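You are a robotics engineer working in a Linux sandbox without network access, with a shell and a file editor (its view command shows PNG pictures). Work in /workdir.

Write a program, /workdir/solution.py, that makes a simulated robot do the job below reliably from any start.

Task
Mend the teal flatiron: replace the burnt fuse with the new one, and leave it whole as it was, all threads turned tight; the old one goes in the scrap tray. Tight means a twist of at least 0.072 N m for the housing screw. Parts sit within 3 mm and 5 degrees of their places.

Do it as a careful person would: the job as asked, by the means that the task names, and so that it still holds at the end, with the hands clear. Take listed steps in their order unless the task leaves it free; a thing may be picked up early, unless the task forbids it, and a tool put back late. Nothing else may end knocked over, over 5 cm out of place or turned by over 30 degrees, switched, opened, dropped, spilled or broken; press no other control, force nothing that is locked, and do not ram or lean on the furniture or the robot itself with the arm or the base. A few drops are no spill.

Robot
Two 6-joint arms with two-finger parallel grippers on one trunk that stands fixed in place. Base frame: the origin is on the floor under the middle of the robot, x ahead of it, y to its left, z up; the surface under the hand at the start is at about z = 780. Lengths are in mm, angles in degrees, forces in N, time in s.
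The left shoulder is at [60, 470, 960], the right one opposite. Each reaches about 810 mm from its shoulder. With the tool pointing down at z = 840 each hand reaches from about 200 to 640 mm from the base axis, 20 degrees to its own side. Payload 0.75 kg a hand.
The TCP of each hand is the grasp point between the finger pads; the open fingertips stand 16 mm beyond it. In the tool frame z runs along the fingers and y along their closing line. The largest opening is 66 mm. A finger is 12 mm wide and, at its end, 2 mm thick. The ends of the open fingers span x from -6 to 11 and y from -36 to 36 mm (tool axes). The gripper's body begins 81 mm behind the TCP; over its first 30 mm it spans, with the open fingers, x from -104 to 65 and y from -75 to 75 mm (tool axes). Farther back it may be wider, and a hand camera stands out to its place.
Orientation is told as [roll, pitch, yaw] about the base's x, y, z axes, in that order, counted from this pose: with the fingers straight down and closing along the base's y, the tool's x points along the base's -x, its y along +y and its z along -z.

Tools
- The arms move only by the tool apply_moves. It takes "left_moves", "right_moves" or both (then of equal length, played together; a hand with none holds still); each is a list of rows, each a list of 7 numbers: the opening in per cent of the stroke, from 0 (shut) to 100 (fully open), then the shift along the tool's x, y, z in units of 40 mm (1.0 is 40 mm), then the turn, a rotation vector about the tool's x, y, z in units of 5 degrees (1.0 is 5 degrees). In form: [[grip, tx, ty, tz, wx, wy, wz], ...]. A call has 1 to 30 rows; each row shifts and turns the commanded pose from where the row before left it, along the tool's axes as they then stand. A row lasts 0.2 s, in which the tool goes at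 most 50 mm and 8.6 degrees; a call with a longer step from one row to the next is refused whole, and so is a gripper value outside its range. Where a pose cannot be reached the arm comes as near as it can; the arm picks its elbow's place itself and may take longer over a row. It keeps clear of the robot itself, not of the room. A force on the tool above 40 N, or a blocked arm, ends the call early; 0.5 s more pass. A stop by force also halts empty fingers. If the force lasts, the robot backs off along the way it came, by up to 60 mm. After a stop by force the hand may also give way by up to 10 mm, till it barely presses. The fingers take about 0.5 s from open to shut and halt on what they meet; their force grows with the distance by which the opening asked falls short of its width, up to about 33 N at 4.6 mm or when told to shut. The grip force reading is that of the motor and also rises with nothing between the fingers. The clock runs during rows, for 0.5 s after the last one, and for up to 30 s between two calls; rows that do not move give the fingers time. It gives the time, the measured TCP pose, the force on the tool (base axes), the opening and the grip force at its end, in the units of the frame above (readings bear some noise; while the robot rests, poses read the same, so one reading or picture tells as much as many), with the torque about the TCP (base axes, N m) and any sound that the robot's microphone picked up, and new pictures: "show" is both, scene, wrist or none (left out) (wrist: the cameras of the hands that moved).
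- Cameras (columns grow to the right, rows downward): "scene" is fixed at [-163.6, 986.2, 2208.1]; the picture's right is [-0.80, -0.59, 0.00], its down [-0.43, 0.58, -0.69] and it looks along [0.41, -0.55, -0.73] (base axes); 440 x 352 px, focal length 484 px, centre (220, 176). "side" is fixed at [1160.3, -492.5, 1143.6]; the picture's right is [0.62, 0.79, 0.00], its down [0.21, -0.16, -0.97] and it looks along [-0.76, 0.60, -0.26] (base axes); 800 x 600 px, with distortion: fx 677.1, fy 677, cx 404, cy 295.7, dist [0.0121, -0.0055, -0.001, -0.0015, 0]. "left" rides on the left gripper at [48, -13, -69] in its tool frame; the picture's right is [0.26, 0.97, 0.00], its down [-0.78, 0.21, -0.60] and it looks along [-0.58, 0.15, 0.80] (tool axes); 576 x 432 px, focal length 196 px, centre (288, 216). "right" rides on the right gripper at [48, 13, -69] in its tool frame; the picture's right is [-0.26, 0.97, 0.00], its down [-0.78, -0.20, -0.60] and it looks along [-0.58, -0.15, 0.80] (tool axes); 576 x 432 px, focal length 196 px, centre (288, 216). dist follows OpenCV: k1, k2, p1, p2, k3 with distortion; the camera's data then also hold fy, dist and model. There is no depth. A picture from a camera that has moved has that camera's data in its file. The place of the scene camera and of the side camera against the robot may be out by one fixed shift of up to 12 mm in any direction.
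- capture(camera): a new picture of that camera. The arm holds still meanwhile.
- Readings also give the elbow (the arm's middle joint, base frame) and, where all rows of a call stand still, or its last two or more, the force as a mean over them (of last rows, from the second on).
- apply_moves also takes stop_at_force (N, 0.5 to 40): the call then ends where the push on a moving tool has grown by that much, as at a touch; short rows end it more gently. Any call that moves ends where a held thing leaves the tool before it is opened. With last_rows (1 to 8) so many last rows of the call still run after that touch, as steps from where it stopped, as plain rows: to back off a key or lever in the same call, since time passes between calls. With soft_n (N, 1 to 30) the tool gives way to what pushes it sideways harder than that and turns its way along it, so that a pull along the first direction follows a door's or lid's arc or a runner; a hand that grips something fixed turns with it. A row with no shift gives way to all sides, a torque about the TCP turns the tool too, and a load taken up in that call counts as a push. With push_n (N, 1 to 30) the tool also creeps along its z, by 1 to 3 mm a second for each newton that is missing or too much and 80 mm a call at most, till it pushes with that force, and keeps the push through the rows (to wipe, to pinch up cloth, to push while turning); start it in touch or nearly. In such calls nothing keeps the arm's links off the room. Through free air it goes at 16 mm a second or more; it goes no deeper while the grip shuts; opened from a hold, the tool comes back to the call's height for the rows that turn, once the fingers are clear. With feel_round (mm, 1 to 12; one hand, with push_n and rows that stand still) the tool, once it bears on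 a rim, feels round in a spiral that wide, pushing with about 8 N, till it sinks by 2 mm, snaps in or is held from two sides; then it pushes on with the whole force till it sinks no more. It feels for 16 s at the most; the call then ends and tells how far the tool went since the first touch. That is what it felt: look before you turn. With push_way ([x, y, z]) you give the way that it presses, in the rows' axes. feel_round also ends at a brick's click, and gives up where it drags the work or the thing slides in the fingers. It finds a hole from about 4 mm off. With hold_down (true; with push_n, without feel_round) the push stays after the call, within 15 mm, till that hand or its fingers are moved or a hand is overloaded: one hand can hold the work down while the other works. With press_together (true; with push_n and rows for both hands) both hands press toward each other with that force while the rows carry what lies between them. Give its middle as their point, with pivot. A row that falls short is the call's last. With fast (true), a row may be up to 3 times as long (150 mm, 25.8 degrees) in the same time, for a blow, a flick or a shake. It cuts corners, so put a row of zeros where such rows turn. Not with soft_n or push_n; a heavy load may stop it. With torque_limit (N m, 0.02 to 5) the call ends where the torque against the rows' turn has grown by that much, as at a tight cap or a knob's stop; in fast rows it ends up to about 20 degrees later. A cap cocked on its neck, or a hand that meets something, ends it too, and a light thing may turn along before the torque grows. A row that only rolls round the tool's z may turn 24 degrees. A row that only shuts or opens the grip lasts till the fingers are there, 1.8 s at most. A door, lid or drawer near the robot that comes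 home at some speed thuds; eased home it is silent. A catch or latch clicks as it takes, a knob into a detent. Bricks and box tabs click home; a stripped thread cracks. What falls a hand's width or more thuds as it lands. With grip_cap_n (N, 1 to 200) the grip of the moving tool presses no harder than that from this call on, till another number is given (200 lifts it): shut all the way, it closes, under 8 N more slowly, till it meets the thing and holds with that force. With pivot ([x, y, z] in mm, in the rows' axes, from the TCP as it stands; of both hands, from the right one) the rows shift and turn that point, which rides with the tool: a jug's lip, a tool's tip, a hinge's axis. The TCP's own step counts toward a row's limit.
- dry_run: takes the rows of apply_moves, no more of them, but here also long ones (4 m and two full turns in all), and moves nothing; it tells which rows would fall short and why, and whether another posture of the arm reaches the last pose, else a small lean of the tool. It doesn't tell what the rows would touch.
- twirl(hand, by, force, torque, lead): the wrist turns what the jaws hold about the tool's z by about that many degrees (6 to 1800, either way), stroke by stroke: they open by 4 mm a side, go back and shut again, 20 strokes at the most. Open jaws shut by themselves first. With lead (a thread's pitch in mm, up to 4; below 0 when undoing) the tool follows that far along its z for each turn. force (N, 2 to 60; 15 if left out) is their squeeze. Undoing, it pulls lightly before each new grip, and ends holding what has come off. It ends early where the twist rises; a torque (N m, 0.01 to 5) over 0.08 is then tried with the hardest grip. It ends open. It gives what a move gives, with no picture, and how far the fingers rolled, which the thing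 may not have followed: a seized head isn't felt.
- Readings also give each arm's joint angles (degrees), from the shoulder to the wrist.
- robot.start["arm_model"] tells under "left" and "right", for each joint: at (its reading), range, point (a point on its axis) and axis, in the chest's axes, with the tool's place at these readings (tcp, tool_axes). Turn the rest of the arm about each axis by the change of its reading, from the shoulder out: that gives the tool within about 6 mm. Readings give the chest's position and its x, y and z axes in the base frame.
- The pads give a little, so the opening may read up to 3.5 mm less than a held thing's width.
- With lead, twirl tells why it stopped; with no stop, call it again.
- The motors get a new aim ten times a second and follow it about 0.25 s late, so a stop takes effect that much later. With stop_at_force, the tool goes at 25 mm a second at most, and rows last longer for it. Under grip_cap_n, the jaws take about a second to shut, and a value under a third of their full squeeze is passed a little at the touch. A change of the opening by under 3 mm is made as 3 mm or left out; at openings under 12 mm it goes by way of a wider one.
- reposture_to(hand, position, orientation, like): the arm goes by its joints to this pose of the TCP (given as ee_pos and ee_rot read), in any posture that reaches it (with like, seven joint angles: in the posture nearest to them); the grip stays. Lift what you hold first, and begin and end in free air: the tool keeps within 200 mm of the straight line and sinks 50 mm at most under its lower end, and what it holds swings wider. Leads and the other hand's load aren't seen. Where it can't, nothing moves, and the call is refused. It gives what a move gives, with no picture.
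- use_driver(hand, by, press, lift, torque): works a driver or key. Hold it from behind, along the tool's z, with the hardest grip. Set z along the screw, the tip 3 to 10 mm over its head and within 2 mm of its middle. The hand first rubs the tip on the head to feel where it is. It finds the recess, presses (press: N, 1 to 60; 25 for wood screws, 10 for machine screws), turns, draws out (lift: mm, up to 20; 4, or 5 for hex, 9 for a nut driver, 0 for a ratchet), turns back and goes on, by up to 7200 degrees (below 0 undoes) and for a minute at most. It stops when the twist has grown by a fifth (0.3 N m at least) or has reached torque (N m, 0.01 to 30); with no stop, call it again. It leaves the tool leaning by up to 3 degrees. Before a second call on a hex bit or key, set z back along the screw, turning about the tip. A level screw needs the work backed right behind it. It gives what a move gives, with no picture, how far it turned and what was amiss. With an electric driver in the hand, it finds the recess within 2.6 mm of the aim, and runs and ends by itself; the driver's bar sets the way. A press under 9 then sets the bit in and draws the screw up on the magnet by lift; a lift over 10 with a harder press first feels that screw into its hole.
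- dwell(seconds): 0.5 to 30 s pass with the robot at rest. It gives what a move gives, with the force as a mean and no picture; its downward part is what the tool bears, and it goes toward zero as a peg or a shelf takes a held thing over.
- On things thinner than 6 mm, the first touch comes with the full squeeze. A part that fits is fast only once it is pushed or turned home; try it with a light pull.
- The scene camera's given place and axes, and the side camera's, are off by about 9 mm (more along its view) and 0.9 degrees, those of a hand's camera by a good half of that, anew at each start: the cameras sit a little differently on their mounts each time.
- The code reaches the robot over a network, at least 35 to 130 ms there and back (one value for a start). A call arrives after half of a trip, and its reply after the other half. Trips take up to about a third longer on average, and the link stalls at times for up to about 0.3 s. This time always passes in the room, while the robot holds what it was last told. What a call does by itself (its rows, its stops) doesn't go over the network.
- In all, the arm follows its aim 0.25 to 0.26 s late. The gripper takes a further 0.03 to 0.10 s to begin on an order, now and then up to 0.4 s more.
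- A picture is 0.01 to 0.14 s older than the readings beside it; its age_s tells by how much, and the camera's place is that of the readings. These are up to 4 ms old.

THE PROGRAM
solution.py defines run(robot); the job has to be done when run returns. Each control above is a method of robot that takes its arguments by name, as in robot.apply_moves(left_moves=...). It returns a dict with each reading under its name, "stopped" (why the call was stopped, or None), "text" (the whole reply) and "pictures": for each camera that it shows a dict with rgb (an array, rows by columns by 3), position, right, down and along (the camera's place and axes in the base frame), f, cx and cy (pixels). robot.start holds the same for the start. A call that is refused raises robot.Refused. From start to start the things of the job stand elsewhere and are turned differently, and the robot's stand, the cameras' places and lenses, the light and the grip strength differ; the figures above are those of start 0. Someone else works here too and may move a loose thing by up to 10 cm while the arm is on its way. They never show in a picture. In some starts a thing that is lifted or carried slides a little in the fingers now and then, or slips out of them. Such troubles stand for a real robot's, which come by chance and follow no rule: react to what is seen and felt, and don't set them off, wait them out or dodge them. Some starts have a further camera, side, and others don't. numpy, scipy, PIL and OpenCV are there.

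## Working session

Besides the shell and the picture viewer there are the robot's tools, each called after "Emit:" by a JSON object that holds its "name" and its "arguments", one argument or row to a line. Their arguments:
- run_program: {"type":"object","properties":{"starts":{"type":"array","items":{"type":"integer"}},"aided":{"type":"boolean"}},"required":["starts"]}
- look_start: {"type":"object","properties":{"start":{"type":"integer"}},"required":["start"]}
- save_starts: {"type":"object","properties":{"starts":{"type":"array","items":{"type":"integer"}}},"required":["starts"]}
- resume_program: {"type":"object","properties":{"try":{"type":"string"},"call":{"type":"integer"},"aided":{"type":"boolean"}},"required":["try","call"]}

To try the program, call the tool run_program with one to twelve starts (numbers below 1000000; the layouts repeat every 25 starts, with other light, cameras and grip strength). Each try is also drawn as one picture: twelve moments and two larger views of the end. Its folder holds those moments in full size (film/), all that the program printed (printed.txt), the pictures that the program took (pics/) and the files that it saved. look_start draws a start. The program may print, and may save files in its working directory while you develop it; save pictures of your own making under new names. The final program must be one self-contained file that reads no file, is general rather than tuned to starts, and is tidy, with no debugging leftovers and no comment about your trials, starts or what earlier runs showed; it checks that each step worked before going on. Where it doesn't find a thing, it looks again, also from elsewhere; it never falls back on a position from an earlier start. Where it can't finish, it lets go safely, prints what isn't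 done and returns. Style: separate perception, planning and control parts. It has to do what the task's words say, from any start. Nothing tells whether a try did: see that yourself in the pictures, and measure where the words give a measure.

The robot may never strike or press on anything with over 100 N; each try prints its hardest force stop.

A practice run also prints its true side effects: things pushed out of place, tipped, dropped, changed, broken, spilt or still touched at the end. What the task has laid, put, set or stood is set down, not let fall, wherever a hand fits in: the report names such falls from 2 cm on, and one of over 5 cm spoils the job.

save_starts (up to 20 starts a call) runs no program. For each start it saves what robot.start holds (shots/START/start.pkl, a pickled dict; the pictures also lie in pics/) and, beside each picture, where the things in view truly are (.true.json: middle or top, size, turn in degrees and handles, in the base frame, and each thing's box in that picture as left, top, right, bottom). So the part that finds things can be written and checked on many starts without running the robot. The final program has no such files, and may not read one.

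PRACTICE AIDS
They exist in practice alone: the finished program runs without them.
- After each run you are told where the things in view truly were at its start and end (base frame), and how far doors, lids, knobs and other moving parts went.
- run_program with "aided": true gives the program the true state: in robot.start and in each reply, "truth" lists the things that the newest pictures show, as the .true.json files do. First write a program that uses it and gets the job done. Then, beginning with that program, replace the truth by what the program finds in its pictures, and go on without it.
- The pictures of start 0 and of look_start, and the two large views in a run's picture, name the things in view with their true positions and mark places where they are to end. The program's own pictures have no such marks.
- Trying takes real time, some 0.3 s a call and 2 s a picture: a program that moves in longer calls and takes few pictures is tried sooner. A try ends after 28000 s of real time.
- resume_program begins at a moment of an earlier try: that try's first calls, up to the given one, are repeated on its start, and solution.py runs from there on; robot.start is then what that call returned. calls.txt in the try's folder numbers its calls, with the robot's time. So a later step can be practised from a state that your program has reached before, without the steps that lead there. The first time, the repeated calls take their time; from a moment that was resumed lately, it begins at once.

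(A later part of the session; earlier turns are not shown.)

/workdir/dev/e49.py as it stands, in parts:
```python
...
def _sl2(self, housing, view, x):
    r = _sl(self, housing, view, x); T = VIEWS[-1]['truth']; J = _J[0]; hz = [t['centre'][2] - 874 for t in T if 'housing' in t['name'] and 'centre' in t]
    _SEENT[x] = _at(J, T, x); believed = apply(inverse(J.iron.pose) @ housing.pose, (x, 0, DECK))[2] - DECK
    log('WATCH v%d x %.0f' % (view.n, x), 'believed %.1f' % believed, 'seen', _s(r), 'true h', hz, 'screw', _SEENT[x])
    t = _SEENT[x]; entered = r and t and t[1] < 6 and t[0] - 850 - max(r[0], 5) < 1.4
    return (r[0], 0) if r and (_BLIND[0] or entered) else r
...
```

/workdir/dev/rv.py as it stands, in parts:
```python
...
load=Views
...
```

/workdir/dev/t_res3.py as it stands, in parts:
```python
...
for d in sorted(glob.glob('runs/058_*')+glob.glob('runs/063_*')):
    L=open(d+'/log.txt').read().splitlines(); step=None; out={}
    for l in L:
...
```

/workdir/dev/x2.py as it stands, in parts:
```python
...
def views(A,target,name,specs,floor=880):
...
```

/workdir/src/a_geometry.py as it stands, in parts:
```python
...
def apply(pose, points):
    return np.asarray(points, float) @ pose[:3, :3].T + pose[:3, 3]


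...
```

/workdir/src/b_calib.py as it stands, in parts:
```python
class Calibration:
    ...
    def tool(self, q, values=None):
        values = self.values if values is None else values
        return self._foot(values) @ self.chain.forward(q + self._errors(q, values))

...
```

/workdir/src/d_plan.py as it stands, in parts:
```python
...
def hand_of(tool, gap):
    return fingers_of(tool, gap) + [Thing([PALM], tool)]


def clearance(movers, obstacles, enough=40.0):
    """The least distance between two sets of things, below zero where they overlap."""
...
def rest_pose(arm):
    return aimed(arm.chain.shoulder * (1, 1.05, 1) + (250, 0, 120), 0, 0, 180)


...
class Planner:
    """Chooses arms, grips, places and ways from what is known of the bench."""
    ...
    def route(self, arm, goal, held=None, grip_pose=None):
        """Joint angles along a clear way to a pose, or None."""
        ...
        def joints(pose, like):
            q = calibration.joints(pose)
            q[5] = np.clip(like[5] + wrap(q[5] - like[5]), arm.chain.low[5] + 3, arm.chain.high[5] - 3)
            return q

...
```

View /workdir/v/m.png

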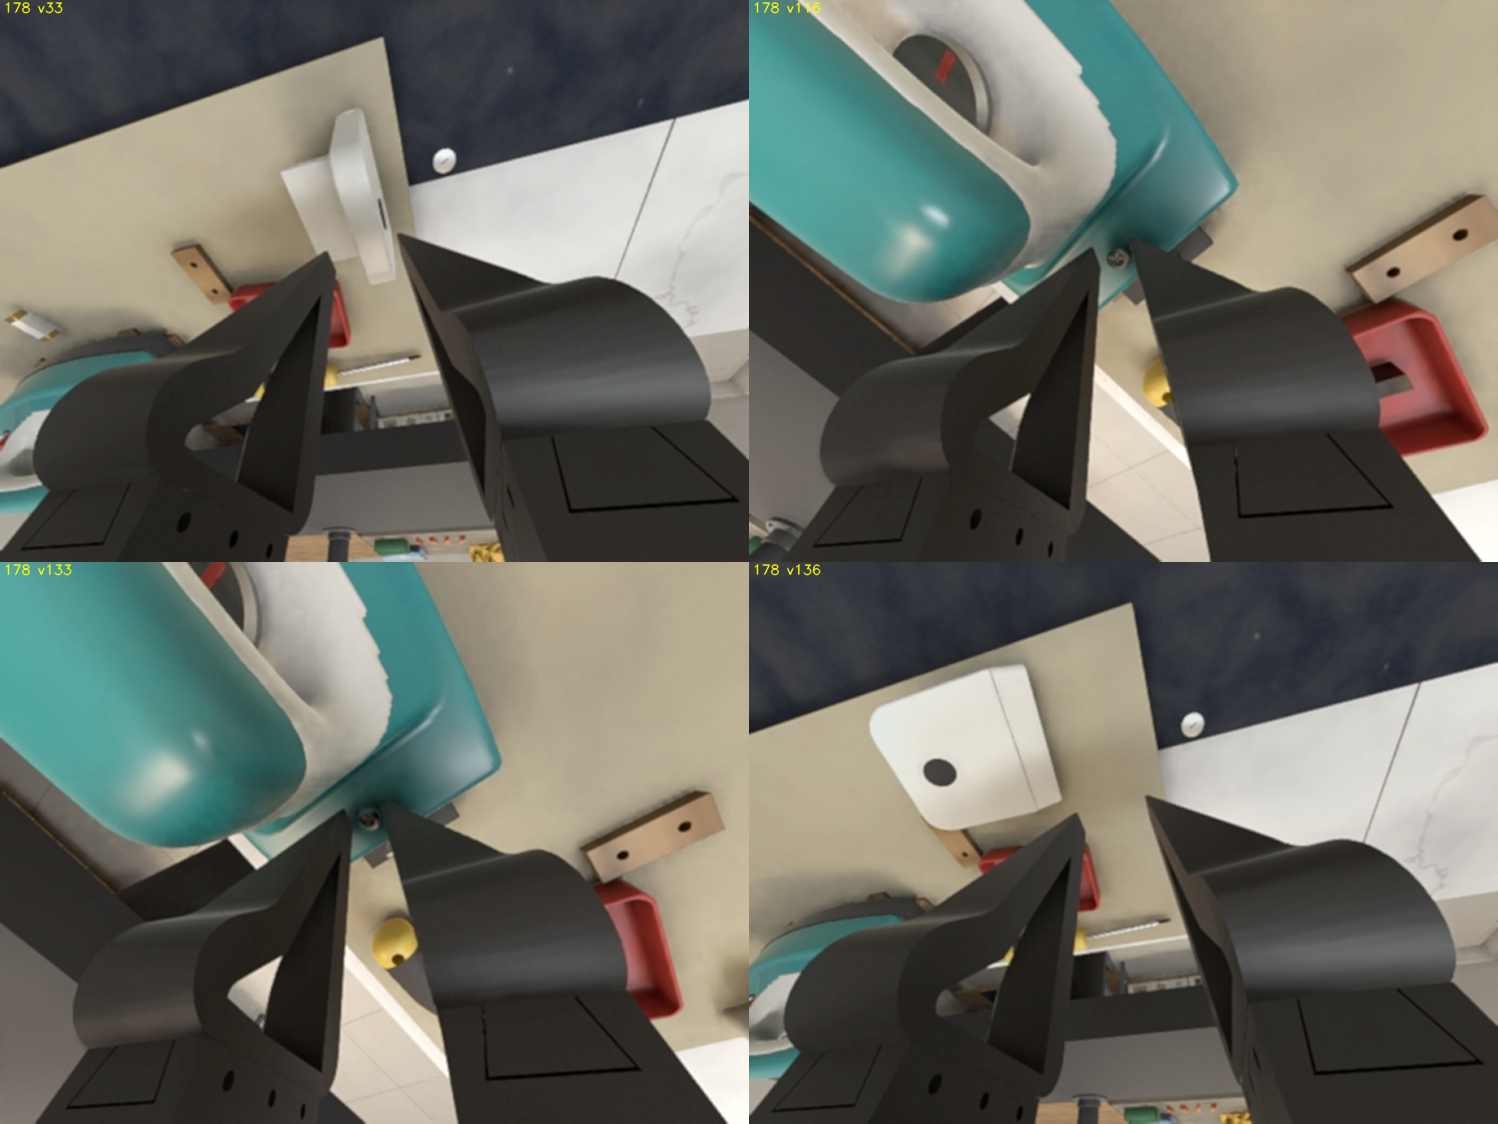

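```bash
cd /workdir; sed -n 1,260p src/d_plan.py
```

```text
PAD_X, TIP_Z = 3.4, 16.7
TIP_CORNERS = box((-1.5, 8.4), (0,), (TIP_Z,))
FARTHEST = 596.0

# Where the pads go on a part: the point between them, how far past the TCP that lies, the headings that the
# tool's x may take, the width read when it is held, the opening to come with, how low the fingertips may go
# and whether it serves to push the part home.
Hold = namedtuple("Hold", "touch depth headings width opening floor firm", defaults=[0.0, True])
# A narrow on a part's way in: how high over its seat the part meets it, with which point, how far to go
# through it at first and how widely to feel round for it.
Gate = namedtuple("Gate", "height point through play", defaults=[3.0, 0.75])
Grip = namedtuple("Grip", "arm pose hold lean rotation helper", defaults=[None])
Move = namedtuple("Move", "grip pose")
Stance = namedtuple("Stance", "arm end lean toward swing")


class Part(Thing):
    """A part of the iron, and how it is handled.

    way_out: the shifts by which it leaves its seat. snap: the push that takes it home. turns: the turns at
    which it fits. anchors: spots at which the other hand may hold the iron down while the part is pulled out.
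    latched: it counts as free only once its catch was heard to let go.
    """

    def __init__(self, name, shapes, holds, way_out, gates, snap=0, turns=(0,), anchors=(), latched=False):
        super().__init__(shapes, np.eye(4), name)
        self.holds, self.way_out = holds, np.array(way_out, float)
        self.gates, self.snap, self.turns, self.anchors, self.latched = gates, snap, turns, anchors, latched

    def seats(self, iron_pose):
        return [moved(iron_pose, self.middle, np.array([0, 0, 0, 0, 0, angle])) for angle in self.turns]


def iron_parts():
    fuse_holds = [Hold((FUSE_X, 0, 20.5), 13, (0, 180), 35.0, 48, 18.0),
                  Hold((FUSE_X, 0, 20.5), 13, (90, -90), 11.5, 27, 18.0, firm=False)]
    fuse_gates = [Gate(3, (FUSE_X, 0, FLOOR))]
    handle = [(x, 0, HANDLE_TOP) for x in (-65, -45, -25, -5)]
    heel_x, between_screws = np.mean(HEEL_FACES), np.mean(list(SCREWS.values()))
    parts = [
        Part("heel rest", [HEEL], [Hold((heel_x, 0, 96), 2, (90, -90), 13.5, 27)],
             [(0, 0, 25), (-12, 0, 40), (-20, 0, 66)], [Gate(20, (heel_x, 0, 19))], snap=21, anchors=handle),
        Part("housing", [HOUSING], [Hold((-17, 0, 123), 0, (0, 180), 29.5, 46)], [(0, 0, 54)],
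             [Gate(41, (NEEDLE_X, 0, 16)), Gate(8, (between_screws, 0, 50), 0.7, 0.45)]),
        Part("tank", [TANK], [Hold((-18, side * 32, 51.5), 10.5, (0, 180), 32.5, 45) for side in (1, -1)],
             [(0, 0, 40)], [Gate(15, (-18, 0, SKIRT_TOP))]),
        Part("skirt", [SKIRT], [Hold((-18, 0, 38.5), 10.5, (0, 180), 27.3, 42)], [(0, 0, 62)],
             [Gate(32, (between_screws, 0, 26))]),
        Part("burnt fuse", [BURNT_FUSE], fuse_holds, [(0, 0, 30)], fuse_gates, turns=(0, 180), latched=True),
        Part("new fuse", [NEW_FUSE], fuse_holds, [(0, 0, 30)], fuse_gates, snap=17, turns=(0, 180)),
        Part("needle", [NEEDLE], [Hold((NEEDLE_X, 0, 74), 10, (0, 30, -30), 21.5, 36)], [(0, 0, 25)], [], snap=16,
             anchors=handle)]
    return {part.name: part for part in parts}


def aimed(point, distance, lean, toward, roll=0.0):
    """The tool pointing at a point from a distance; it leans toward a heading, which its x takes too."""
    rotation = turn([0, 0, toward + 180]) @ TOOL_DOWN @ turn([0, -lean, 0]) @ turn([0, 0, roll])
    return frame(point, rotation) @ frame((0, 0, -distance))


def touching(tool, point):
    """The tool, turned as it is, with the lowest corner of its shut fingertips on a point."""
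    tips = apply(tool, TIP_CORNERS)
    return shifted(tool, point - tips[tips[:, 2].argmin()])


def hand_of(tool, gap):
    return fingers_of(tool, gap) + [Thing([PALM], tool)]


def clearance(movers, obstacles, enough=40.0):
    """The least distance between two sets of things, below zero where they overlap."""
    least = enough
    for mover, obstacle in itertools.product(movers, obstacles):
        for one, other in ((mover, obstacle), (obstacle, mover)):
            points = apply(inverse(other.pose) @ one.pose, np.vstack([shape.skin for shape in one.shapes]))
            for shape in other.shapes:
                close = points[((points > shape.low - enough) & (points < shape.high + enough)).all(1)]
                for solid in shape.solids if len(close) else ():
                    least = min(least, (close @ solid.planes[:, :3].T + solid.planes[:, 3]).max(1).min())
    return least


def reachable(arm, pose, farthest=FARTHEST):
    if not 230 < arm.calibration.stretch(pose) <= farthest:
        return False
    q = arm.calibration.joints(pose)
    return bool((q > arm.chain.low + 7).all() and (q < arm.chain.high - 7).all() and q[4] > 12)


def within_reach(arm, pose):
    """A pose drawn toward the shoulder as far as the arm needs."""
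    inward = unit((arm.chain.shoulder - pose[:3, 3]) * (1, 1, 0))
    for _ in range(100):
        if arm.calibration.stretch(pose) <= FARTHEST:
            break
        pose = shifted(pose, 4 * inward)
    return pose


def bearing(arm, point):
    """The heading from a point to the arm's shoulder."""
    way = arm.chain.shoulder - point
    return np.degrees(np.arctan2(way[1], way[0]))


def rest_pose(arm):
    return aimed(arm.chain.shoulder * (1, 1.05, 1) + (250, 0, 120), 0, 0, 180)


def stance_pose(stance, iron_pose, roll=0.0, rise=0.0, ahead=0.7):
    """The tool with its fingertips on the deck, round a screw's head that stands out by some rise.

    The head lies only a little ahead of the axis of the roll, or the strokes would drag the iron. The tool
    leans so that the corner of the fingertips at that axis is the low one.
    """
    tool = aimed((0, 0, 0), 0, stance.lean, stance.toward, 180)
    lowest = apply(tool, TIP_CORNERS)[:, 2].min()
    head = apply(tool, (ahead, 0, (lowest + 1.9 + rise - ahead * tool[2, 0]) / tool[2, 2]))
    shift = SCREWS[stance.end] - head[0], -head[1], DECK - lowest
    return iron_pose @ shifted(tool, shift) @ frame(rotation=turn([0, 0, roll]))


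def cradle_pose(stance, iron_pose, roll, opening):
    """The tool with its open fingertips on the deck, and the middle of its pads over a screw's hole."""
    tool = aimed((0, 0, 0), 0, stance.lean, stance.toward, 180 + roll)
    lowest = apply(tool, TIP_CORNERS)[:, 2].min() - abs(tool[2, 1]) * opening / 2
    head = apply(tool, (PAD_X, 0, (lowest + 7 - PAD_X * tool[2, 0]) / tool[2, 2]))
    return iron_pose @ shifted(tool, (SCREWS[stance.end] - head[0], -head[1], DECK - lowest))


class Planner:
    """Chooses arms, grips, places and ways from what is known of the bench."""

    LEANS = (0, 8, 14, 20, 26, 32, -10, -20, 38, 45)
    LIFT = np.array([[0.0, 0.0, 50.0]])

    def __init__(self, bench, arms):
        self.bench, self.arms = bench, arms

    def obstacles(self, *left_out):
        return self.bench.others(*left_out) + [Thing([BACKDROP], self.bench.board.pose)]

    def overhead(self, *left_out):
        """What a travelling hand keeps clear of."""
        return self.obstacles(*left_out) + [Thing([ODDS_AND_ENDS], self.bench.board.pose), Thing([TRUNK], np.eye(4))]

    def nearest_first(self, point):
        return sorted(self.arms, key=lambda arm: np.linalg.norm(point - arm.chain.shoulder))

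    # Ways and viewpoints

    def route(self, arm, goal, held=None, grip_pose=None):
        """Joint angles along a clear way to a pose, or None."""
        obstacles, start, calibration = self.overhead(held), arm.pose, arm.calibration
        obstacles += [Thing([OTHER_HAND], other.pose) for other in self.arms if other is not arm]

        def room(q):
            tool = calibration.tool(q)
            load = [held.at(tool @ inverse(grip_pose))] if held else []
            free = clearance(hand_of(tool, max(arm.gap, arm.opening)) + load, obstacles, 22 + arm.doubt)
            return free - arm.doubt, tool[:3, 3]

        def joints(pose, like):
            q = calibration.joints(pose)
            q[5] = np.clip(like[5] + wrap(q[5] - like[5]), arm.chain.low[5] + 3, arm.chain.high[5] - 3)
            return q

        def way_up(pose, back, level):
            clear, path = pose @ frame((0, 0, -back)), [calibration.joints(pose)]
            for a, b in ((pose, clear), (clear, within_reach(arm, raised(clear, max(level - clear[2, 3], 0))))):
                count = int(np.linalg.norm(offset(a, b)) / 22 + 0.99)
                path += [joints(blend(a, b, (k + 1) / count), path[0]) for k in range(count)]
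            return path

        def swung(first, last):
            count = int(max(np.abs(last - first).max() / 7, np.abs(last - first)[:3].max() / 3)) + 1
            return list(np.linspace(first, last, count + 1)[1:])

        ends = [room(arm.q), room(calibration.joints(goal))]
        levels = [0, *(max(start[2, 3], goal[2, 3]) + np.array([0, 25, 50, 80, 120, 170]))]
        demands = (0.15, 20, 1.5), (0, 20, 1.5), (0, 5, 1.5), (0, 3, 4)
        backs = (0, 0), (40, 0), (0, 90), (90, 90)
        for (widening, most, slack), back, inward, level in itertools.product(demands, backs, (0, 60, 130), levels):
            up, down = way_up(start, back[0], level), way_up(goal, back[1], level)[::-1]
            mean = (up[-1] + down[0]) / 2
            middle = calibration.tool(mean)
            middle = joints(shifted(middle, inward * unit((arm.chain.shoulder - middle[:3, 3]) * (1, 1, 0))), mean)
            path = up + swung(up[-1], middle) + swung(middle, down[0]) + down
            if all(free >= min([most] + [end - slack + widening * np.linalg.norm(place - at) for end, at in ends])
                   for free, place in map(room, path)):
                return path
        return None

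    def overview(self, arm, point, distances=(240, 180, 300), turned=0):
        """A pose from which the arm's camera sees the surroundings of a point, or None."""
        for lean, distance in itertools.product((0, 15, 30, 45), distances):
            pose = aimed(point, distance, lean, bearing(arm, point) + turned)
            if reachable(arm, pose, 585) and clearance(hand_of(pose, 66), self.overhead()) > 30:
                return pose
        return None

    def shown(self, arm, thing, pose, opening):
        """The outline of a thing as the arm's camera would see it from a pose."""
        view = View(arm.picture, arm.calibration, arm.calibration.joints(pose), opening)
        return Outline(view, thing, self.bench.others(thing) + [self.bench.board] + view.fingers)

    def close_ups(self, thing, at_work, nearest=0):
        """Arms and poses for a close look at a thing, those that show most of it first."""
        options = []
        for arm, turned in itertools.product(self.arms, (0, 70, -70)):
            pose = self.overview(arm, thing.place, (max(70 + thing.size / 2, nearest), 170, 240), turned)
            if pose is not None:
                worth = self.shown(arm, thing, pose, arm.STROKE).worth.sum()
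                options.append((worth * (1.5 if arm in at_work else 1), arm, pose))
        return [option[1:] for option in sorted(options, key=lambda option: -option[0])]

    def lookouts(self, wanted, radius, at_work):
        """Overviews, each the one that shows most of the board's cells that are still wanted, with its aim."""
        board, options = self.bench.board, []
        places = apply(board.pose, self.bench.map.cells[::4, ::4].reshape(-1, 3))
        for x, y, turned, arm in itertools.product(range(-330, 331, 110), (-150, -50, 50), (0, 70, -70), self.arms):
            point = apply(board.pose, (x, y, 0))
            pose = self.overview(arm, point, turned=turned)
            if pose is not None:
                view = View(arm.picture, arm.calibration, arm.calibration.joints(pose), arm.STROKE)
                rays = unit(places - view.eye)
                shown = view.inside(view.project(places), 25) & (np.abs(places - point) < radius - 15).all(1)
                shown &= cast(view.eye, rays, self.bench.others() + view.fingers)[3] < 0
                options.append((arm, pose, point, shown * rays[:, 2] ** 2))
        weights = wanted(places)
        while options:
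            gains = [shown @ weights * (1.5 if arm in at_work else 1) for arm, _, _, shown in options]
            arm, pose, point, shown = options.pop(int(np.argmax(gains)))
            weights = weights * (1 - 0.95 * np.sqrt(shown))
            yield arm, pose, point

    def vantage(self, arm, thing, tool, opening):
        """Of some poses over a working pose, the one whose picture will tell a thing's place best."""
        best = None
        for rise in (45, 80, 120, 170):
            pose = within_reach(arm, raised(tool, rise))
            if reachable(arm, pose) and clearance(hand_of(pose, opening), self.obstacles()) > 4:
                outline = self.shown(arm, thing, pose, opening)
                doubt = outline.doubt(thing, Bench.LYING)
                cost = doubt[0] + doubt[1] + np.radians(doubt[5]) * thing.size / 3 + 0.002 * rise
                cost += len(outline.points) < thing.fewest_edges
                if best is None or cost < best[0]:
                    best = cost, pose

    def side_view(self, arm, housing, grip, x):
        """A pose from which an arm sees a spot on the deck of the housing that the other one holds, or None."""
        point, mount = apply(housing.pose, (x, 0, DECK + 3)), arm.calibration.camera_in_tool()
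        facing = bearing(arm, point)
        abreast = facing + wrap(heading(housing.pose) + 90 - facing, 180)
        way = [raised(self.bench.iron.pose, rise) for rise in (0, 30, 60)]
```

```bash
cd /workdir; sed -n 260,382p src/d_plan.py; sed -n 457,500p src/d_plan.py; cat dev/t_sv2.py | head -30
```

```text
        way = [raised(self.bench.iron.pose, rise) for rise in (0, 30, 60)]
        busy = [Thing([OTHER_HAND], pose @ grip.pose) for pose in way]
        things = self.overhead() + [housing.at(pose) for pose in way]
        screens = [Thing([HANDLE] + [NEEDLE] * (x != NEEDLE_X), housing.pose)] + hand_of(grip.arm.pose, grip.hold.width)
        options = itertools.product((150, 170, 190, 210, 240, 280, 350), range(-60, 61, 15))
        for distance, aside in sorted(options, key=lambda option: option[0] + 0.6 * abs(option[1])):
            eye = aimed(point, distance, 67, abreast + aside)[:3, 3]
            rays = unit(point + np.outer((-10, 0, 10), unit(np.cross(UP, eye - point))) - eye)
            if (cast(eye, rays, screens)[0] < distance).any():
                continue
            for roll, lean, turned in itertools.product((90, -90, 0), (62, 74, 50), (0, 20, -20, 40, -40, 60, -60)):
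                pose = aimed(eye, 0, lean, abreast + aside + turned, roll) @ frame(-mount[:3, 3])
                hand, sight = hand_of(pose, arm.STROKE), rays[1] @ (pose @ mount)[:3, :3]
                if (sight[2] > 0.78 and reachable(arm, pose, 588) and (cast(eye, rays, hand[:2])[3] < 0).all()
                        and clearance(hand, busy, 8) > 4 and clearance(hand, things, 20) > 16
                        and len(self.shown(arm, self.bench.iron, pose, arm.STROKE).points) > 100):
                    return pose
        return None

    def calibration_poses(self, arm, count):
        """Views of the iron that between them tell the most of the arm's errors, in a short round."""
        calibration, options = arm.calibration, []
        steps = np.diag(calibration.SPREAD) * 0.01
        for x, distance, lean, aside, roll in itertools.product((-70, 50), (150, 240), (0, 20, 38), (-50, 0, 50),
                                                                (-85, 0, 85)):
            point = apply(self.bench.iron.pose, (x, 0, 55))
            pose = aimed(point, distance, lean, bearing(arm, point) + aside, roll)
            if reachable(arm, pose, 585) and clearance(hand_of(pose, 66), self.overhead(), 45) >= 45:
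                q = calibration.joints(pose)
                change = [offset(calibration.camera(q), calibration.camera(q, calibration.values + s)) for s in steps]
                options.append((pose, q, np.transpose(change) / 0.01 / np.array([[1.0]] * 3 + [[0.3]] * 3)))
        covariance, chosen = np.eye(len(steps)), []
        while options and len(chosen) < count:
            gains = [np.linalg.slogdet(np.eye(6) + change @ covariance @ change.T)[1] for _, _, change in options]
            chosen.append(options.pop(int(np.argmax(gains))))
            covariance = np.linalg.inv(np.linalg.inv(covariance) + chosen[-1][2].T @ chosen[-1][2])
        poses, q = [], arm.q
        while chosen:
            pose, q, _ = chosen.pop(int(np.argmin([np.abs(option[1] - q).max() for option in chosen])))
            poses.append(pose)
        return poses

    # Grips

    def can_hold(self, grip, part, pose, way, obstacles):
        """Whether the arm can hold a part by a grip where it lies, and along the shifts of a way."""
        tool = pose @ grip.pose
        if not all(reachable(grip.arm, shifted(tool, shift)) for shift in list(way[::-1]) + [np.zeros(3)]):
            return False
        *fingers, palm = hand_of(tool, grip.hold.opening)
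        return (clearance(fingers, obstacles, 5) > -1 and clearance([palm], obstacles + [part.at(pose)], 10) > 5
                and self.over_board(tool))

    def over_board(self, tool):
        """Whether the hand's body stays above whatever may lie on the board."""
        return apply(tool, PALM.corners)[:, 2].min() > self.bench.board.pose[2, 3] + 30

    def way_out(self, part):
        return part.way_out @ self.bench.iron.pose[:3, :3].T

    def way_up(self, part):
        """The shifts by which a part is lifted from where it is now."""
        if part not in self.bench.loose:
            return self.way_out(part)
        lowest = apply(part.pose, part.corners)[:, 2].min() - self.bench.board.pose[2, 3]
        return np.array([UP * max(POST_TOP + 10 - lowest, 30)]) if part.askew else self.LIFT

    def grips(self, part, pose, way, obstacles):
        """The grips that serve for a part at a pose, the most upright first."""
        arms = self.nearest_first(apply(pose, part.middle))
        for hold, lean, arm in itertools.product(part.holds, self.LEANS, arms):
            for toward in hold.headings:
                tool = aimed(hold.touch, hold.depth, lean, toward) @ frame((-PAD_X, 0, 0))
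                tool = raised(tool, max(hold.floor - apply(tool, TIP_CORNERS)[:, 2].min(), 0))
                grip = Grip(arm, tool, hold, lean, tool[:3, :3])
                if self.can_hold(grip, part, pose, way, obstacles):
                    yield grip

    def without(self, part):
        """The obstacles to handling a part: all but itself and what sits on it in the iron."""
        iron, shapes = self.bench.iron, self.bench.iron.shapes
        below = shapes[:shapes.index(part.shapes[0])] if part.shapes[0] in shapes else shapes
        return [Thing(below, iron.pose)] + self.obstacles(iron, part)

    def first_grips(self, part):
        """The grips by which a part can be taken from where it is now."""
        pose = (part if part in self.bench.loose else self.bench.iron).pose
        return sorted(self.grips(part, pose, self.way_up(part), self.without(part)), key=self.awkwardness)

    def awkwardness(self, grip):
        return self.LEANS.index(grip.lean) + 2.5 * (not grip.hold.firm)

    def steadying_poses(self, part, arm):
        """Poses in which an arm can hold the iron down next to a part, the best first."""
        options, obstacles = [], self.without(part)
        for spot, lean, aside, roll in itertools.product(part.anchors, (25, 38, 50, 62), (0, 35, -35), (0, 90, -90, 180)):
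            point = apply(self.bench.iron.pose, spot)
            tool = touching(aimed(point, 0, lean, bearing(arm, point) + aside, roll), point)
            if (reachable(arm, tool, 588) and reachable(arm, raised(tool, 45)) and self.over_board(tool)
                    and clearance(hand_of(raised(tool, 8), 0), obstacles, 10) > 7
                    and clearance([Thing([PALM], tool)], obstacles, 20) > 15):
                options.append((lean + 0.2 * abs(aside) + 0.05 * abs(roll) + 0.5 * abs(spot[0] - part.middle[0]), tool))
        return [tool for _, tool in sorted(options, key=lambda option: option[0])]

    def steadied_first(self, part, grips):
        """Those grips first that leave room for the other hand to hold the iron down, each with its pose for that."""
        poses, rest = {}, []
        for grip in grips:
            helper = next(arm for arm in self.arms if arm is not grip.arm)
            if helper not in poses:
                poses[helper] = [] if part in self.bench.loose else self.steadying_poses(part, helper)
            busy = [Thing([PALM], shifted(self.bench.iron.pose @ grip.pose, shift))
                    for shift in [(0, 0, 0), (0, 0, 80), self.way_out(part)[-1]]]
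            busy += fingers_of(self.bench.iron.pose @ grip.pose, grip.hold.opening)
            tool = next((tool for tool in poses[helper]
                         if all(clearance([Thing([OTHER_HAND], tool)], [thing], 12) > 10 for thing in busy)), None)
            if tool is None:
                rest.append(grip)
            else:
                yield grip._replace(helper=(helper, inverse(self.bench.iron.pose) @ tool))
        yield from rest

    def can_stand(self, arm, poses, opening):
            obstacles = self.obstacles(part) + parked
            for grip in grips:
                tried = []
                for pose in spots:
                    if (len(tried) < 4 and all(np.linalg.norm(offset(pose, other)) > 45 for other in tried)
                            and self.can_hold(grip, part, pose, self.LIFT, obstacles)
                            and clearance(used, [part.at(pose)], 20) > 12):
                        if next(budget, None) is None:
                            return None
                        tried.append(pose)
                        plan = arrange(moves + [Move(grip, pose)], parked + [part.at(pose)],
                                       used + hand_of(pose @ grip.pose, 50), margin, budget)
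                        if plan:
                            return plan
            return None

        for margin, tries in ((16, 40), (11, 80), (7, 120)):
            plan = arrange([], [], hands, margin, iter(range(tries)))
            if plan:
                return plan[order.index(0)]
        return self.parking(parts[:-1], later) if len(parts) > 1 else None

    def carry(self, part, goals, way):
        """The move that takes a part to one of some goals, or else to where another grip can take it on."""
        def serves(grip):
            return grip.hold.firm or not part.snap

        obstacles, grips = self.without(part), self.first_grips(part)
        for grip, goal in itertools.product(filter(serves, grips), goals):
            if self.can_hold(grip, part, goal, way, obstacles):
                return Move(grip, goal), True
        onward = sorted((grip for goal in goals[::max(len(goals) // 4, 1)]
                         for grip in self.grips(part, goal, way, obstacles) if serves(grip)), key=self.awkwardness)
        obstacles = self.obstacles(part)
        for margin, most in ((22, 2), (22, 6), (12, 6), (10, 40)):
            for pose in self.spots(part, self.bench.others(part), margin)[::-1]:
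                if any(self.can_hold(grip, part, pose, self.LIFT, obstacles) for grip in onward[:most]):
                    for grip in grips[:most]:
                        if self.can_hold(grip, part, pose, self.LIFT, obstacles):
                            return Move(grip, pose), False
        return None, False
import sys,os
os.environ['OMP_NUM_THREADS']='1'; os.environ['OPENBLAS_NUM_THREADS']='1'
starts=[int(a) for a in sys.argv[1:]]; src=open('/workdir/dev/mock.py').read().split('M=Mock()')[0]
def RT(o,p):
    r=Pn.route(o,p)
    return 'NOROUTE' if r is None else ' q4min%.0f step%.0f q3mx%.0f zmin%.0f'%(np.array(r)[:,4].min(),np.abs(np.diff(r,axis=0)).max(),np.abs(np.array(r)[:,3]).max(),min(apply(o.calibration.tool(q),PALM.corners)[:,2].min() for q in r)-792)
for n in starts:
  for second in (0,1)[:1+(n in (1,2,10))]:
    sys.argv=['',str(n)]; exec(src); M=Mock(); J=_J[0]=Job(_Counted(M)); B=J.bench; Pn=self=J.planner
    J.iron.pose=B.board.pose=M.iron.copy(); J.tray.pose=M.tray.pose; heel,housing,tank,skirt,old,new,needle=J.parts.values()
    B.loose=[J.tray]; part=housing
    J.iron.shapes=[SOLEPLATE,SKIRT,TANK,HOUSING,LOOSE_NEEDLE]; housing.shapes=[HOUSING,LOOSE_NEEDLE]
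    G=[g for g in Pn.first_grips(housing) if g.arm is J.arms[second]]; J.iron.shapes=J.iron.shapes[:3]; B.loose.append(housing)
    if not G: continue
    g=G[0]; a=g.arm; o=next(x for x in J.arms if x is not a); o.q=o.calibration.joints(rest_pose(o)); o.doubt=0; w=[]
    for h,x in ((32,NEEDLE_X),(7,SCREWS['rear']),(7,SCREWS['nose']),(5,SCREWS['rear'])):
        part.pose=raised(J.iron.pose,h); a.q=a.calibration.joints(part.pose@g.pose); t1=time.time()
        p=Pn.side_view(o,part,g,x); pt=apply(part.pose,(x,0,DECK))
        if p is None: w.append('NONE'); continue
        eye=(p@o.calibration.camera_in_tool())[:3,3]; d=apply(inverse(part.pose),eye)-(x,0,DECK)
        w.append('%.0s d%.0f a%.0f l%.0f n%d%s %.0fs'%(0,np.linalg.norm(d),np.degrees(np.arctan2(d[1],d[0])),np.degrees(np.arccos(-p[2,2])),len(Pn.shown(o,B.iron,p,66).points),RT(o,p),time.time()-t1)); o.q=o.calibration.joints(p)
    t1=time.time(); w.append('home'+RT(o,rest_pose(o))+' %.0fs'%(time.time()-t1)); print(n,a.side[0],g.lean,', '.join(w),flush=True)
```

```bash
cd /workdir; cat > dev/t_rt.py <<'E'
exec(open('/workdir/dev/rv.py').read())
V=load('063_start178'); v=V[136]; B=v.bench
class A: pass
def arm(side,k):
    a=A(); w=V[k]; a.calibration=w.calibration; a.chain=w.calibration.chain; a.doubt=0; a.gap=13.6; a.opening=27; a.side=side
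    a.q=a.calibration.joints(rest_pose(a)); a.pose=a.calibration.tool(a.q); return a
r=arm('right',136); l=arm('left',135); P=Planner(B,[l,r])
goal=v.tool; print(goal.round(2)); heel=[t for t in B.loose if t.name=='heel rest'][0]; print(apply(heel.pose,heel.corners).min(0),apply(heel.pose,heel.corners).max(0))
path=P.route(r,goal)
for q in path:
    t=r.calibration.tool(q); print(t[:3,3].round(), q.round(), round(clearance(hand_of(t,27),[heel],60),1))
M=pickle.load(open(V.dir+'/moves.pkl','rb'))
for m in M:
    if 1305<m[0]<1311: print(m[0],m[1],m[2].round(1),m[4],m[5].round(1),m[6].round(1))
E
python3 dev/t_rt.py; grep -n "HEEL =" -A6 src/c_shapes.py;  grep -n "HEEL_FACES =" src/c_shapes.py
```

```text
[[   1.     0.     0.   621.2]
 [   0.    -1.     0.  -279.9]
 [   0.     0.    -1.   910.7]
 [   0.     0.     0.     1. ]]
[ 578.  -289.4  787.5] [ 667.9 -240.2  873.1]
[ 310. -493. 1080.] [ -8. -26. 111.   2.  95. -12.] 60
[ 325. -491. 1082.] [ -7. -23. 108.   2.  94. -18.] 60
[ 341. -488. 1084.] [ -6. -20. 105.   2.  94. -24.] 60
[ 357. -485. 1085.] [ -5. -17. 103.   2.  94. -30.] 60
[ 372. -481. 1085.] [ -4. -14. 100.   2.  94. -36.] 60
[ 388. -476. 1085.] [ -3. -11.  97.   2.  94. -42.] 60
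[ 403. -471. 1083.] [ -2.  -8.  95.   2.  94. -48.] 60
[ 419. -466. 1081.] [ -1.  -6.  92.   2.  94. -54.] 60
[ 434. -460. 1078.] [ -0.  -3.  89.   2.  93. -60.] 60
[ 449. -453. 1074.] [  1.   0.  86.   2.  93. -66.] 60
[ 463. -446. 1070.] [  2.   3.  84.   2.  93. -72.] 60
[ 478. -438. 1065.] [  3.   6.  81.   2.  93. -78.] 60
[ 492. -430. 1059.] [  4.   9.  78.   2.  93. -84.] 60
[ 505. -421. 1052.] [  5.  12.  76.   2.  93. -90.] 60
[ 518. -412. 1045.] [  6.  14.  73.   2.  92. -96.] 60
[ 530. -403. 1037.] [   7.   17.   70.    2.   92. -102.] 60
[ 542. -393. 1029.] [   8.   20.   67.    2.   92. -108.] 60
[ 553. -383. 1019.] [   9.   23.   65.    2.   92. -114.] 60
[ 564. -372. 1009.] [  10.   26.   62.    2.   92. -120.] 60
[ 574. -361.  999.] [  11.   29.   59.    2.   92. -126.] 60
[ 583. -350.  988.] [  12.   32.   56.    2.   91. -132.] 60
[ 592. -339.  976.] [  13.   35.   54.    2.   91. -138.] 60
[ 599. -327.  964.] [  14.   37.   51.    2.   91. -144.] 60
[ 606. -315.  951.] [  15.   40.   48.    2.   91. -150.] 60
[ 612. -304.  938.] [  16.   43.   46.    2.   91. -156.] 48.4
[ 617. -292.  925.] [  17.   46.   43.    2.   91. -162.] 34.8
[ 621. -280.  911.] [  18.   49.   40.    2.   90. -168.] 20.9
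[ 621. -280.  911.] [  18.   49.   40.    2.   90. -168.] 20.9
1306 left [-38.2  34.5  62.8  -3.6  83.4  50.3] 22 [  5.8 -21.6 108.   -3.9  94.1   4.7] [  5.8 -22.8 108.   -4.   94.4   4.5]
1308 right [ -8.7 -25.9 111.1   1.8  94.5 -12.3] 28 [  17.5   48.8   40.3    1.6   90.5 -167.6] [  17.6   48.5   39.7    1.5   90.4 -168. ]
166:HEEL = Shape(
167-    Solid(WHITE, box(HEEL_FACES, 42.6, (18.8,)), box(HEEL_FACES, 44.8, (26.4,)), box(HEEL_FACES, 44.5, (42.9,)),
168-          box(HEEL_FACES, 35.4, (95.8,)), box(HEEL_FACES, 30.1, (102.3,)), box(HEEL_FACES, 22.9, (104.3,))),
169-    Solid(WHITE, box((-130, -93.3), 29.9, (62.4, 70.9))),
170-    Solid(DARK, mark(85.0, 0, 8.0, HEEL_FACES[0] - PAINT)[:, ::-1]))
171-
172-HEADS = {end: Shape(Solid(STEEL, rod(x, 0, 3.9, (DECK, 65.2)), creases=False))
165:HEEL_FACES = -140.4, -126.4
```

```bash
cd /workdir; grep -E "\*\* Mishap .*(has moved|not where it had)" runs/0[56]*/log.txt | awk -F: '{print $1, $2}' | sed 's/runs\///; s/\/log.txt//' | awk '!s[$1]++' | cut -c1-120
```

```text
054_start25  587.1  278   ** Mishap the iron was not where it had been
055_start50  482.6  289   ** Mishap the iron was not where it had been
055_start52  862.8  420   ** Mishap the iron has moved
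055_start53  515.3  216   ** Mishap the iron was not where it had been
055_start62  578.6  274   ** Mishap the iron has moved
055_start66  904.5  480   ** Mishap the iron was not where it had been
055_start67  830.7  420   ** Mishap the iron has moved
057_start100 2496.6 1518   ** Mishap the iron was not where it had been
057_start105  264.5  134   ** Mishap the heel rest was not where it had been
058_start127 1345.6  714      ** Mishap the tank was not where it had been
061_start153  982.7  473   ** Mishap the iron is not where it had been
061_start173 1298.4  639      ** Mishap the new fuse is not where it had been
062_start133  478.0  268   ** Mishap the iron has moved
062_start137 1869.5 1295   ** Mishap the iron has moved
062_start166 1885.3 1389   ** Mishap the iron has moved
063_start178 2441.7 1310      ** Mishap the heel rest is not where it had been
063_start192 1591.0  824      ** Mishap the new fuse is not where it had been
```

```bash
cd /workdir; cat > dev/tmp.py <<'E'
import pickle,numpy as np
for run,name in (('057_start105','heel'),('058_start127','tank'),('061_start173','new'),('063_start192','new'),('063_start178','heel')):
    D=pickle.load(open('runs/%s/views.pkl'%run,'rb'))[1]; last=None; out=[]
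    for k,d in enumerate(D):
        for t in d['truth']:
            if name in t['name'] and 'centre' in t:
                c=([round(x) for x in t['centre']],t.get('yaw'),t.get('tilt'))
                if last is None or np.linalg.norm(np.subtract(c[0],last[0]))>4: out.append('v%d t%.0f %s'%(k,d['t'],c))
                last=c
    print(run,out[:9])
E
python3 dev/tmp.py; grep -n -B12 -A3 "heel rest was not" runs/057_start105/log.txt | cut -c1-170 | head -30;  grep -n -B8 -A1 "tank was not" runs/058_start127/log.txt | cut -c1-170 | head -14
```

```text
057_start105 ['v0 t12 ([355, 16, 856], 90.0, 0)', 'v13 t109 ([792, -144, 813], -112.0, 90)', 'v14 t115 ([355, 16, 856], 90.0, 0)', 'v14 t115 ([792, -144, 813], -112.0, 90)', 'v15 t125 ([355, 16, 856], 90.0, 0)', 'v18 t148 ([792, -144, 813], -112.0, 90)', 'v19 t156 ([355, 16, 856], 90.0, 0)', 'v19 t156 ([792, -144, 813], -112.0, 90)', 'v20 t161 ([355, 16, 856], 90.0, 0)']
058_start127 ['v60 t1000 ([354, -31, 835], 92.0, 0)', 'v62 t1021 ([479, 113, 854], 32.0, 0)', 'v63 t1033 ([483, 111, 807], 30.0, 0)', 'v86 t1333 ([469, 123, 807], 31.0, 0)', 'v91 t1371 ([353, -29, 880], 91.0, 1)', 'v92 t1392 ([356, -31, 835], 92.0, 0)']
061_start173 ['v0 t11 ([455, -14, 800], 147.0, 0)', 'v88 t1298 ([525, -48, 801], 114.0, 0)', 'v94 t1357 ([355, 12, 848], 90.0, 2)', 'v95 t1376 ([351, 12, 822], 90.0, 1)', 'v105 t1545 ([348, 13, 823], 90.0, 1)', 'v106 t1563 ([352, 10, 823], 90.0, 1)', 'v107 t1587 ([421, -66, 845], 29.0, 1)', 'v108 t1599 ([422, -65, 800], 29.0, 0)', 'v111 t1626 ([353, 14, 844], -89.0, 1)']
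063_start192 ['v0 t14 ([441, -44, 799], -170.0, 0)', 'v96 t1591 ([519, -40, 800], -170.0, 0)', 'v102 t1643 ([454, 61, 842], -89.0, 0)', 'v103 t1670 ([457, 65, 812], -89.0, 0)']
063_start178 ['v0 t11 ([455, -34, 856], 90.0, 0)', 'v10 t100 ([892, -193, 813], -112.0, 90)', 'v11 t108 ([455, -34, 856], 90.0, 0)', 'v19 t173 ([892, -193, 813], -112.0, 90)', 'v20 t179 ([455, -34, 856], 90.0, 0)', 'v23 t198 ([892, -193, 813], -112.0, 90)', 'v24 t206 ([455, -34, 856], 90.0, 0)', 'v28 t230 ([892, -193, 813], -112.0, 90)', 'v29 t245 ([455, -34, 856], 90.0, 0)']
139- 247.5  125   <back_off [ 311.7 -224.3  918.4]  F[-0.9 -0.5 -2.5] tz 0.010 gap 27.4 
140- 249.9  127   <travel right [ 312.6 -223.2  914.8] e[ 0.3  1.3  1.7  0.2 -0.1  0.1] F[0.6 0.9 0. ] tz -0.020 gap 27.4 
141- 249.9  128   VIEW 27 right heel rest [330, -216, 841] y62.0 t7
142- 249.9  128   sight heel rest q0.37 n107 d [ 3.3 -4.6 -0.2  0.  -0.1 -1.7] sd [0.2 0.7 0.8 0.4 0.4 0.6]
143- 249.9  128   seek heel rest False
144- 249.9  128   >search heel rest [ 317.6 -208.7  830.6]
145- 257.7  130    <travel right [ 399.3 -198.4 1027.4] e[-0.4 -0.6 -0.4 -0.3 -0.   0. ] F[-0.8 -0.4 -1.2] tz 0.010 gap 66.0 
146- 257.7  131    VIEW 28 right 
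147- 257.7  131    cands ['0.68 [ 327. -218.]', '0.66 [ 314. -218.]', '0.64 [ 314. -224.]', '0.63 [ 307. -211.]']
148- 264.5  133    <travel right [ 327.8 -216.6  966.4] e[ 1.   1.  -0.4  0.3 -0.2  0.2] F[ 0.  -0.2 -0.4] tz -0.000 gap 66.0 
149- 264.5  134    VIEW 29 right 
150- 264.5  134    seek heel rest True [ 328.8 -218.4  831.8] y62.2
151: 264.5  134   ** Mishap the heel rest was not where it had been
152- 264.5  134 == take the heel rest off wall 358
153- 267.9  136  <travel right [ 324.4 -234.3  913.9] e[ 0.5  0.5  0.8  0.2 -0.3  0.1] F[ 0.5  0.9 -0.4] tz 0.010 gap 26.9 
154- 267.9  137  VIEW 30 right 
615-1333.0  708      seek tank False
616-1333.0  708      >search tank [477.7 101.6 802.8]
617-1339.8  710       <travel left [ 403.4   91.7 1027.9] e[-0.8 -0.1 -1.8  0.2  0.3  0. ] F[-3.2  4.2 -2. ] tz 0.030 gap 66.0 
618-1339.8  711       VIEW 87 left screw [571, 311, 823] y0.0 t0| screw [382, 312, 822] y-178.0 t0
619-1339.8  711       cands ['0.68 [472. 121.]', '0.55 [472. 130.]', '0.55 [453. 111.]', '0.55 [472. 121.]']
620-1345.6  713       <travel left [439.1 149.7 964.1] e[ 0.1  1.   0.1 -0.2 -0.   0.2] F[-1.3 -0.3 -1.4] tz 0.019 gap 66.0 
621-1345.6  714       VIEW 88 left 
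622-1345.6  714       seek tank True [469.1 121.7 802.7] y31.0
623:1345.6  714      ** Mishap the tank was not where it had been
624-1345.6  714 == put the tank on wall 2072
```

```bash
cd /workdir; for d in runs/063_*; do echo "--- ${d#runs/063_start}"; grep -E "WATCH|screws_enter (True|False)|SEATED|GATE|<side_view None|CURE" $d/log.txt | sed -E 's/^ *[0-9.]+ +[0-9]+ +//; s/believed/b/; s/true h/T/; s/screw \(/(/' | cut -c1-100 | head -${N:-22}; done
```

```text
--- 175
WATCH v99 x -108 b 1.9 seen [1.40,2.00] T [4.0, -18.0, -18.0] (856, 34)
<screws_enter False 
WATCH v101 x -108 b 4.8 seen [2.79,0.20] T [5.0, -16.0, -16.0] (858, 15)
WATCH v102 x 81 b 5.5 seen [3.03,-0.10] T [4.0, -16.0] (858, 15)
<screws_enter True 
SEATED [None, (857, 35)]
CURE nose leaning [5.9 1.1] tilt (857, 35) -> (856, 37)
CURE nose leaning [5.3 3.2] tilt (856, 37) -> (857, 77)
--- 176
WATCH v88 x -108 b 3.8 seen [2.66,2.60] T [3.0, -17.0, -19.0] (857, 37)
<screws_enter False 
WATCH v90 x -108 b 4.3 seen [2.09,-0.40] T [5.0, -19.0, -17.0] (855, 0)
WATCH v91 x 81 b 3.7 seen None T [4.0, -18.0] (856, 2)
<screws_enter True 
SEATED [None, (855, 0)]
--- 177
WATCH v93 x -108 b 4.6 seen [4.11,3.70] T [2.0, -16.0, -19.0] (858, 47)
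<screws_enter False (cpu 1.8)
WATCH v95 x -108 b 6.6 seen [9.61,3.70] T [5.0, -10.0, -19.0] (864, 46)
<screws_enter False 
WATCH v97 x -108 b 4.3 seen None T [4.0, -11.0, -19.0] (863, 54)
WATCH v98 x 81 b 4.4 seen [1.39,1.10] T [2.0, -19.0] (855, 0)
<screws_enter True 
SEATED [None, (855, 0)]
CURE rear leaning [-4.9 -5.2] tilt (856, 64) -> (855, 0)
--- 178
WATCH v94 x -108 b 5.6 seen [3.87,1.40] T [6.0, -19.0] (855, 0)
WATCH v95 x 81 b 6.4 seen None T [5.0, -16.0] (858, 2)
<screws_enter True (cpu 1.8)
SEATED [None, (855, 0)]
--- 180
WATCH v88 x -108 b 6.4 seen [5.64,2.00] T [6.0, -16.0, -17.0] (858, 23)
<screws_enter False 
WATCH v90 x -108 b 4.1 seen [4.17,0.50] T [6.0, -19.0, -16.0] (855, 0)
WATCH v91 x 81 b 7.2 seen None T [5.0, -16.0] (858, 2)
<screws_enter True 
SEATED [None, (855, 0)]
--- 183
CURE rear leaning [ 6.5 -0.7] tilt (857, 36) -> (855, 24)
CURE rear leaning [-4.6  0.5] tilt (855, 24) -> (855, 30)
CURE rear leaning [-2.5  4.4] tilt (855, 30) -> (855, 24)
CURE rear leaning [1.7 4.1] tilt (855, 24) -> (855, 0)
CURE nose leaning [-5.5 -5.5] tilt (856, 63) -> (856, 67)
CURE nose leaning [-2.8 -8.2] tilt (856, 67) -> (857, 65)
CURE nose leaning [ 2.6 -8.5] tilt (857, 65) -> (856, 66)
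CURE nose leaning [-0.4 -8.5] tilt (856, 66) -> (857, 83)
--- 185
WATCH v87 x -108 b 4.6 seen [3.55,0.80] T [3.0, -19.0, -19.0] (855, 0)
WATCH v88 x 81 b 6.1 seen None T [2.0, -19.0] (855, 0)
<screws_enter True (cpu 1.6)
SEATED [None, (855, 0)]
--- 187
CURE nose leaning [ 2.9 -1.6] tilt (855, 18) -> (855, 0)
WATCH v98 x -108 b 6.8 seen [7.14,1.10] T [6.0, -16.0, -17.0] (858, 18)
WATCH v99 x 81 b 7.6 seen [5.33,0.20] T [5.0, -18.0] (856, 1)
WATCH v100 x -108 b 3.6 seen [4.41,2.00] T [3.0, -17.0, -19.0] (857, 30)
<screws_enter False (cpu 2.0)
WATCH v102 x -108 b 4.6 seen [5.99,0.50] T [6.0, -19.0, -16.0] (855, 0)
WATCH v103 x 81 b 6.7 seen [7.14,0.50] T [7.0, -16.0] (858, 1)
WATCH v104 x -108 b 2.3 seen [4.00,1.70] T [3.0, -19.0, -19.0] (855, 0)
WATCH v105 x 81 b 4.8 seen [3.14,-0.70] T [3.0, -19.0] (855, 0)
<screws_enter True (cpu 1.8)
SEATED [None, (855, 0)]
--- 191
CURE nose leaning [4.7 6.8] tilt (857, 67) -> (855, 0)
WATCH v94 x -108 b 3.4 seen None T [3.0, -19.0] (855, 0)
WATCH v95 x 81 b 4.8 seen None T [3.0, -19.0] (855, 0)
<screws_enter True (cpu 1.9)
SEATED [None, (855, 0)]
--- 192
WATCH v125 x -108 b 3.8 seen [2.14,-0.40] T [2.0, -19.0, -19.0] (855, 0)
WATCH v126 x 81 b 5.5 seen [0.09,-1.40] T [2.0, -19.0, -19.0] (855, 0)
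<screws_enter True (cpu 5.5)
SEATED [(855, 0), (855, 0)]
WATCH v131 x -108 b 8.2 seen [5.27,1.10] T [3.0, -19.0, -19.0] (855, 0)
WATCH v132 x 81 b 5.4 seen [0.73,-0.50] T [2.0, -19.0] (855, 0)
<screws_enter True (cpu 7.3)
GATE [-1.4 -1.1] [(855, 0), (855, 0)] [(855, 0), (855, 0)] after [None, (863, 0)] calls 46
WATCH v134 x -108 b 5.7 seen [6.59,0.80] T [5.0, -16.0, -16.0] (858, 24)
WATCH v135 x 81 b 5.8 seen None T [5.0, -16.0, -16.0] (858, 24)
WATCH v136 x -108 b 4.3 seen [5.69,0.80] T [5.0, -16.0, -16.0] (858, 30)
<screws_enter True (cpu 2.5)
GATE [1.3 0.1] [(858, 30), (858, 24)] [(858, 30), (858, 24)] after [(864, 0), (863, 0)] calls 50
WATCH v138 x -108 b 4.2 seen [5.16,0.50] T [4.0, -19.0, -19.0] (855, 0)
WATCH v139 x 81 b 4.3 seen None T [4.0, -19.0] (855, 0)
<screws_enter True 
GATE [ 1.3 -0.3] [(855, 0), (855, 0)] [(855, 0), (855, 0)] after [None, (863, 1)] calls 23
WATCH v141 x -108 b 3.2 seen [5.02,0.50] T [4.0, -19.0, -19.0] (855, 0)
WATCH v142 x 81 b 5.5 seen None T [4.0, -19.0] (855, 0)
<screws_enter True (cpu 2.1)
GATE [-0.4 -0.6] [(855, 0), (855, 0)] [(855, 0), (855, 0)] after [None, (862, 0)] calls 38
WATCH v144 x -108 b 6.4 seen [6.08,0.50] T [4.0, -19.0, -19.0] (855, 0)
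--- 197
WATCH v127 x -108 b 6.9 seen [5.14,1.10] T [4.0, -19.0, -19.0] (855, 0)
WATCH v128 x 81 b 7.4 seen [1.24,-0.50] T [3.0, -19.0, -19.0] (855, 0)
<screws_enter True (cpu 4.8)
SEATED [(855, 0), (855, 0)]
--- 198
WATCH v92 x -108 b 5.7 seen [5.52,1.10] T [4.0, -19.0, -19.0] (855, 0)
WATCH v93 x 81 b 7.0 seen None T [3.0, -19.0] (855, 0)
<screws_enter True 
SEATED [None, (855, 0)]
```

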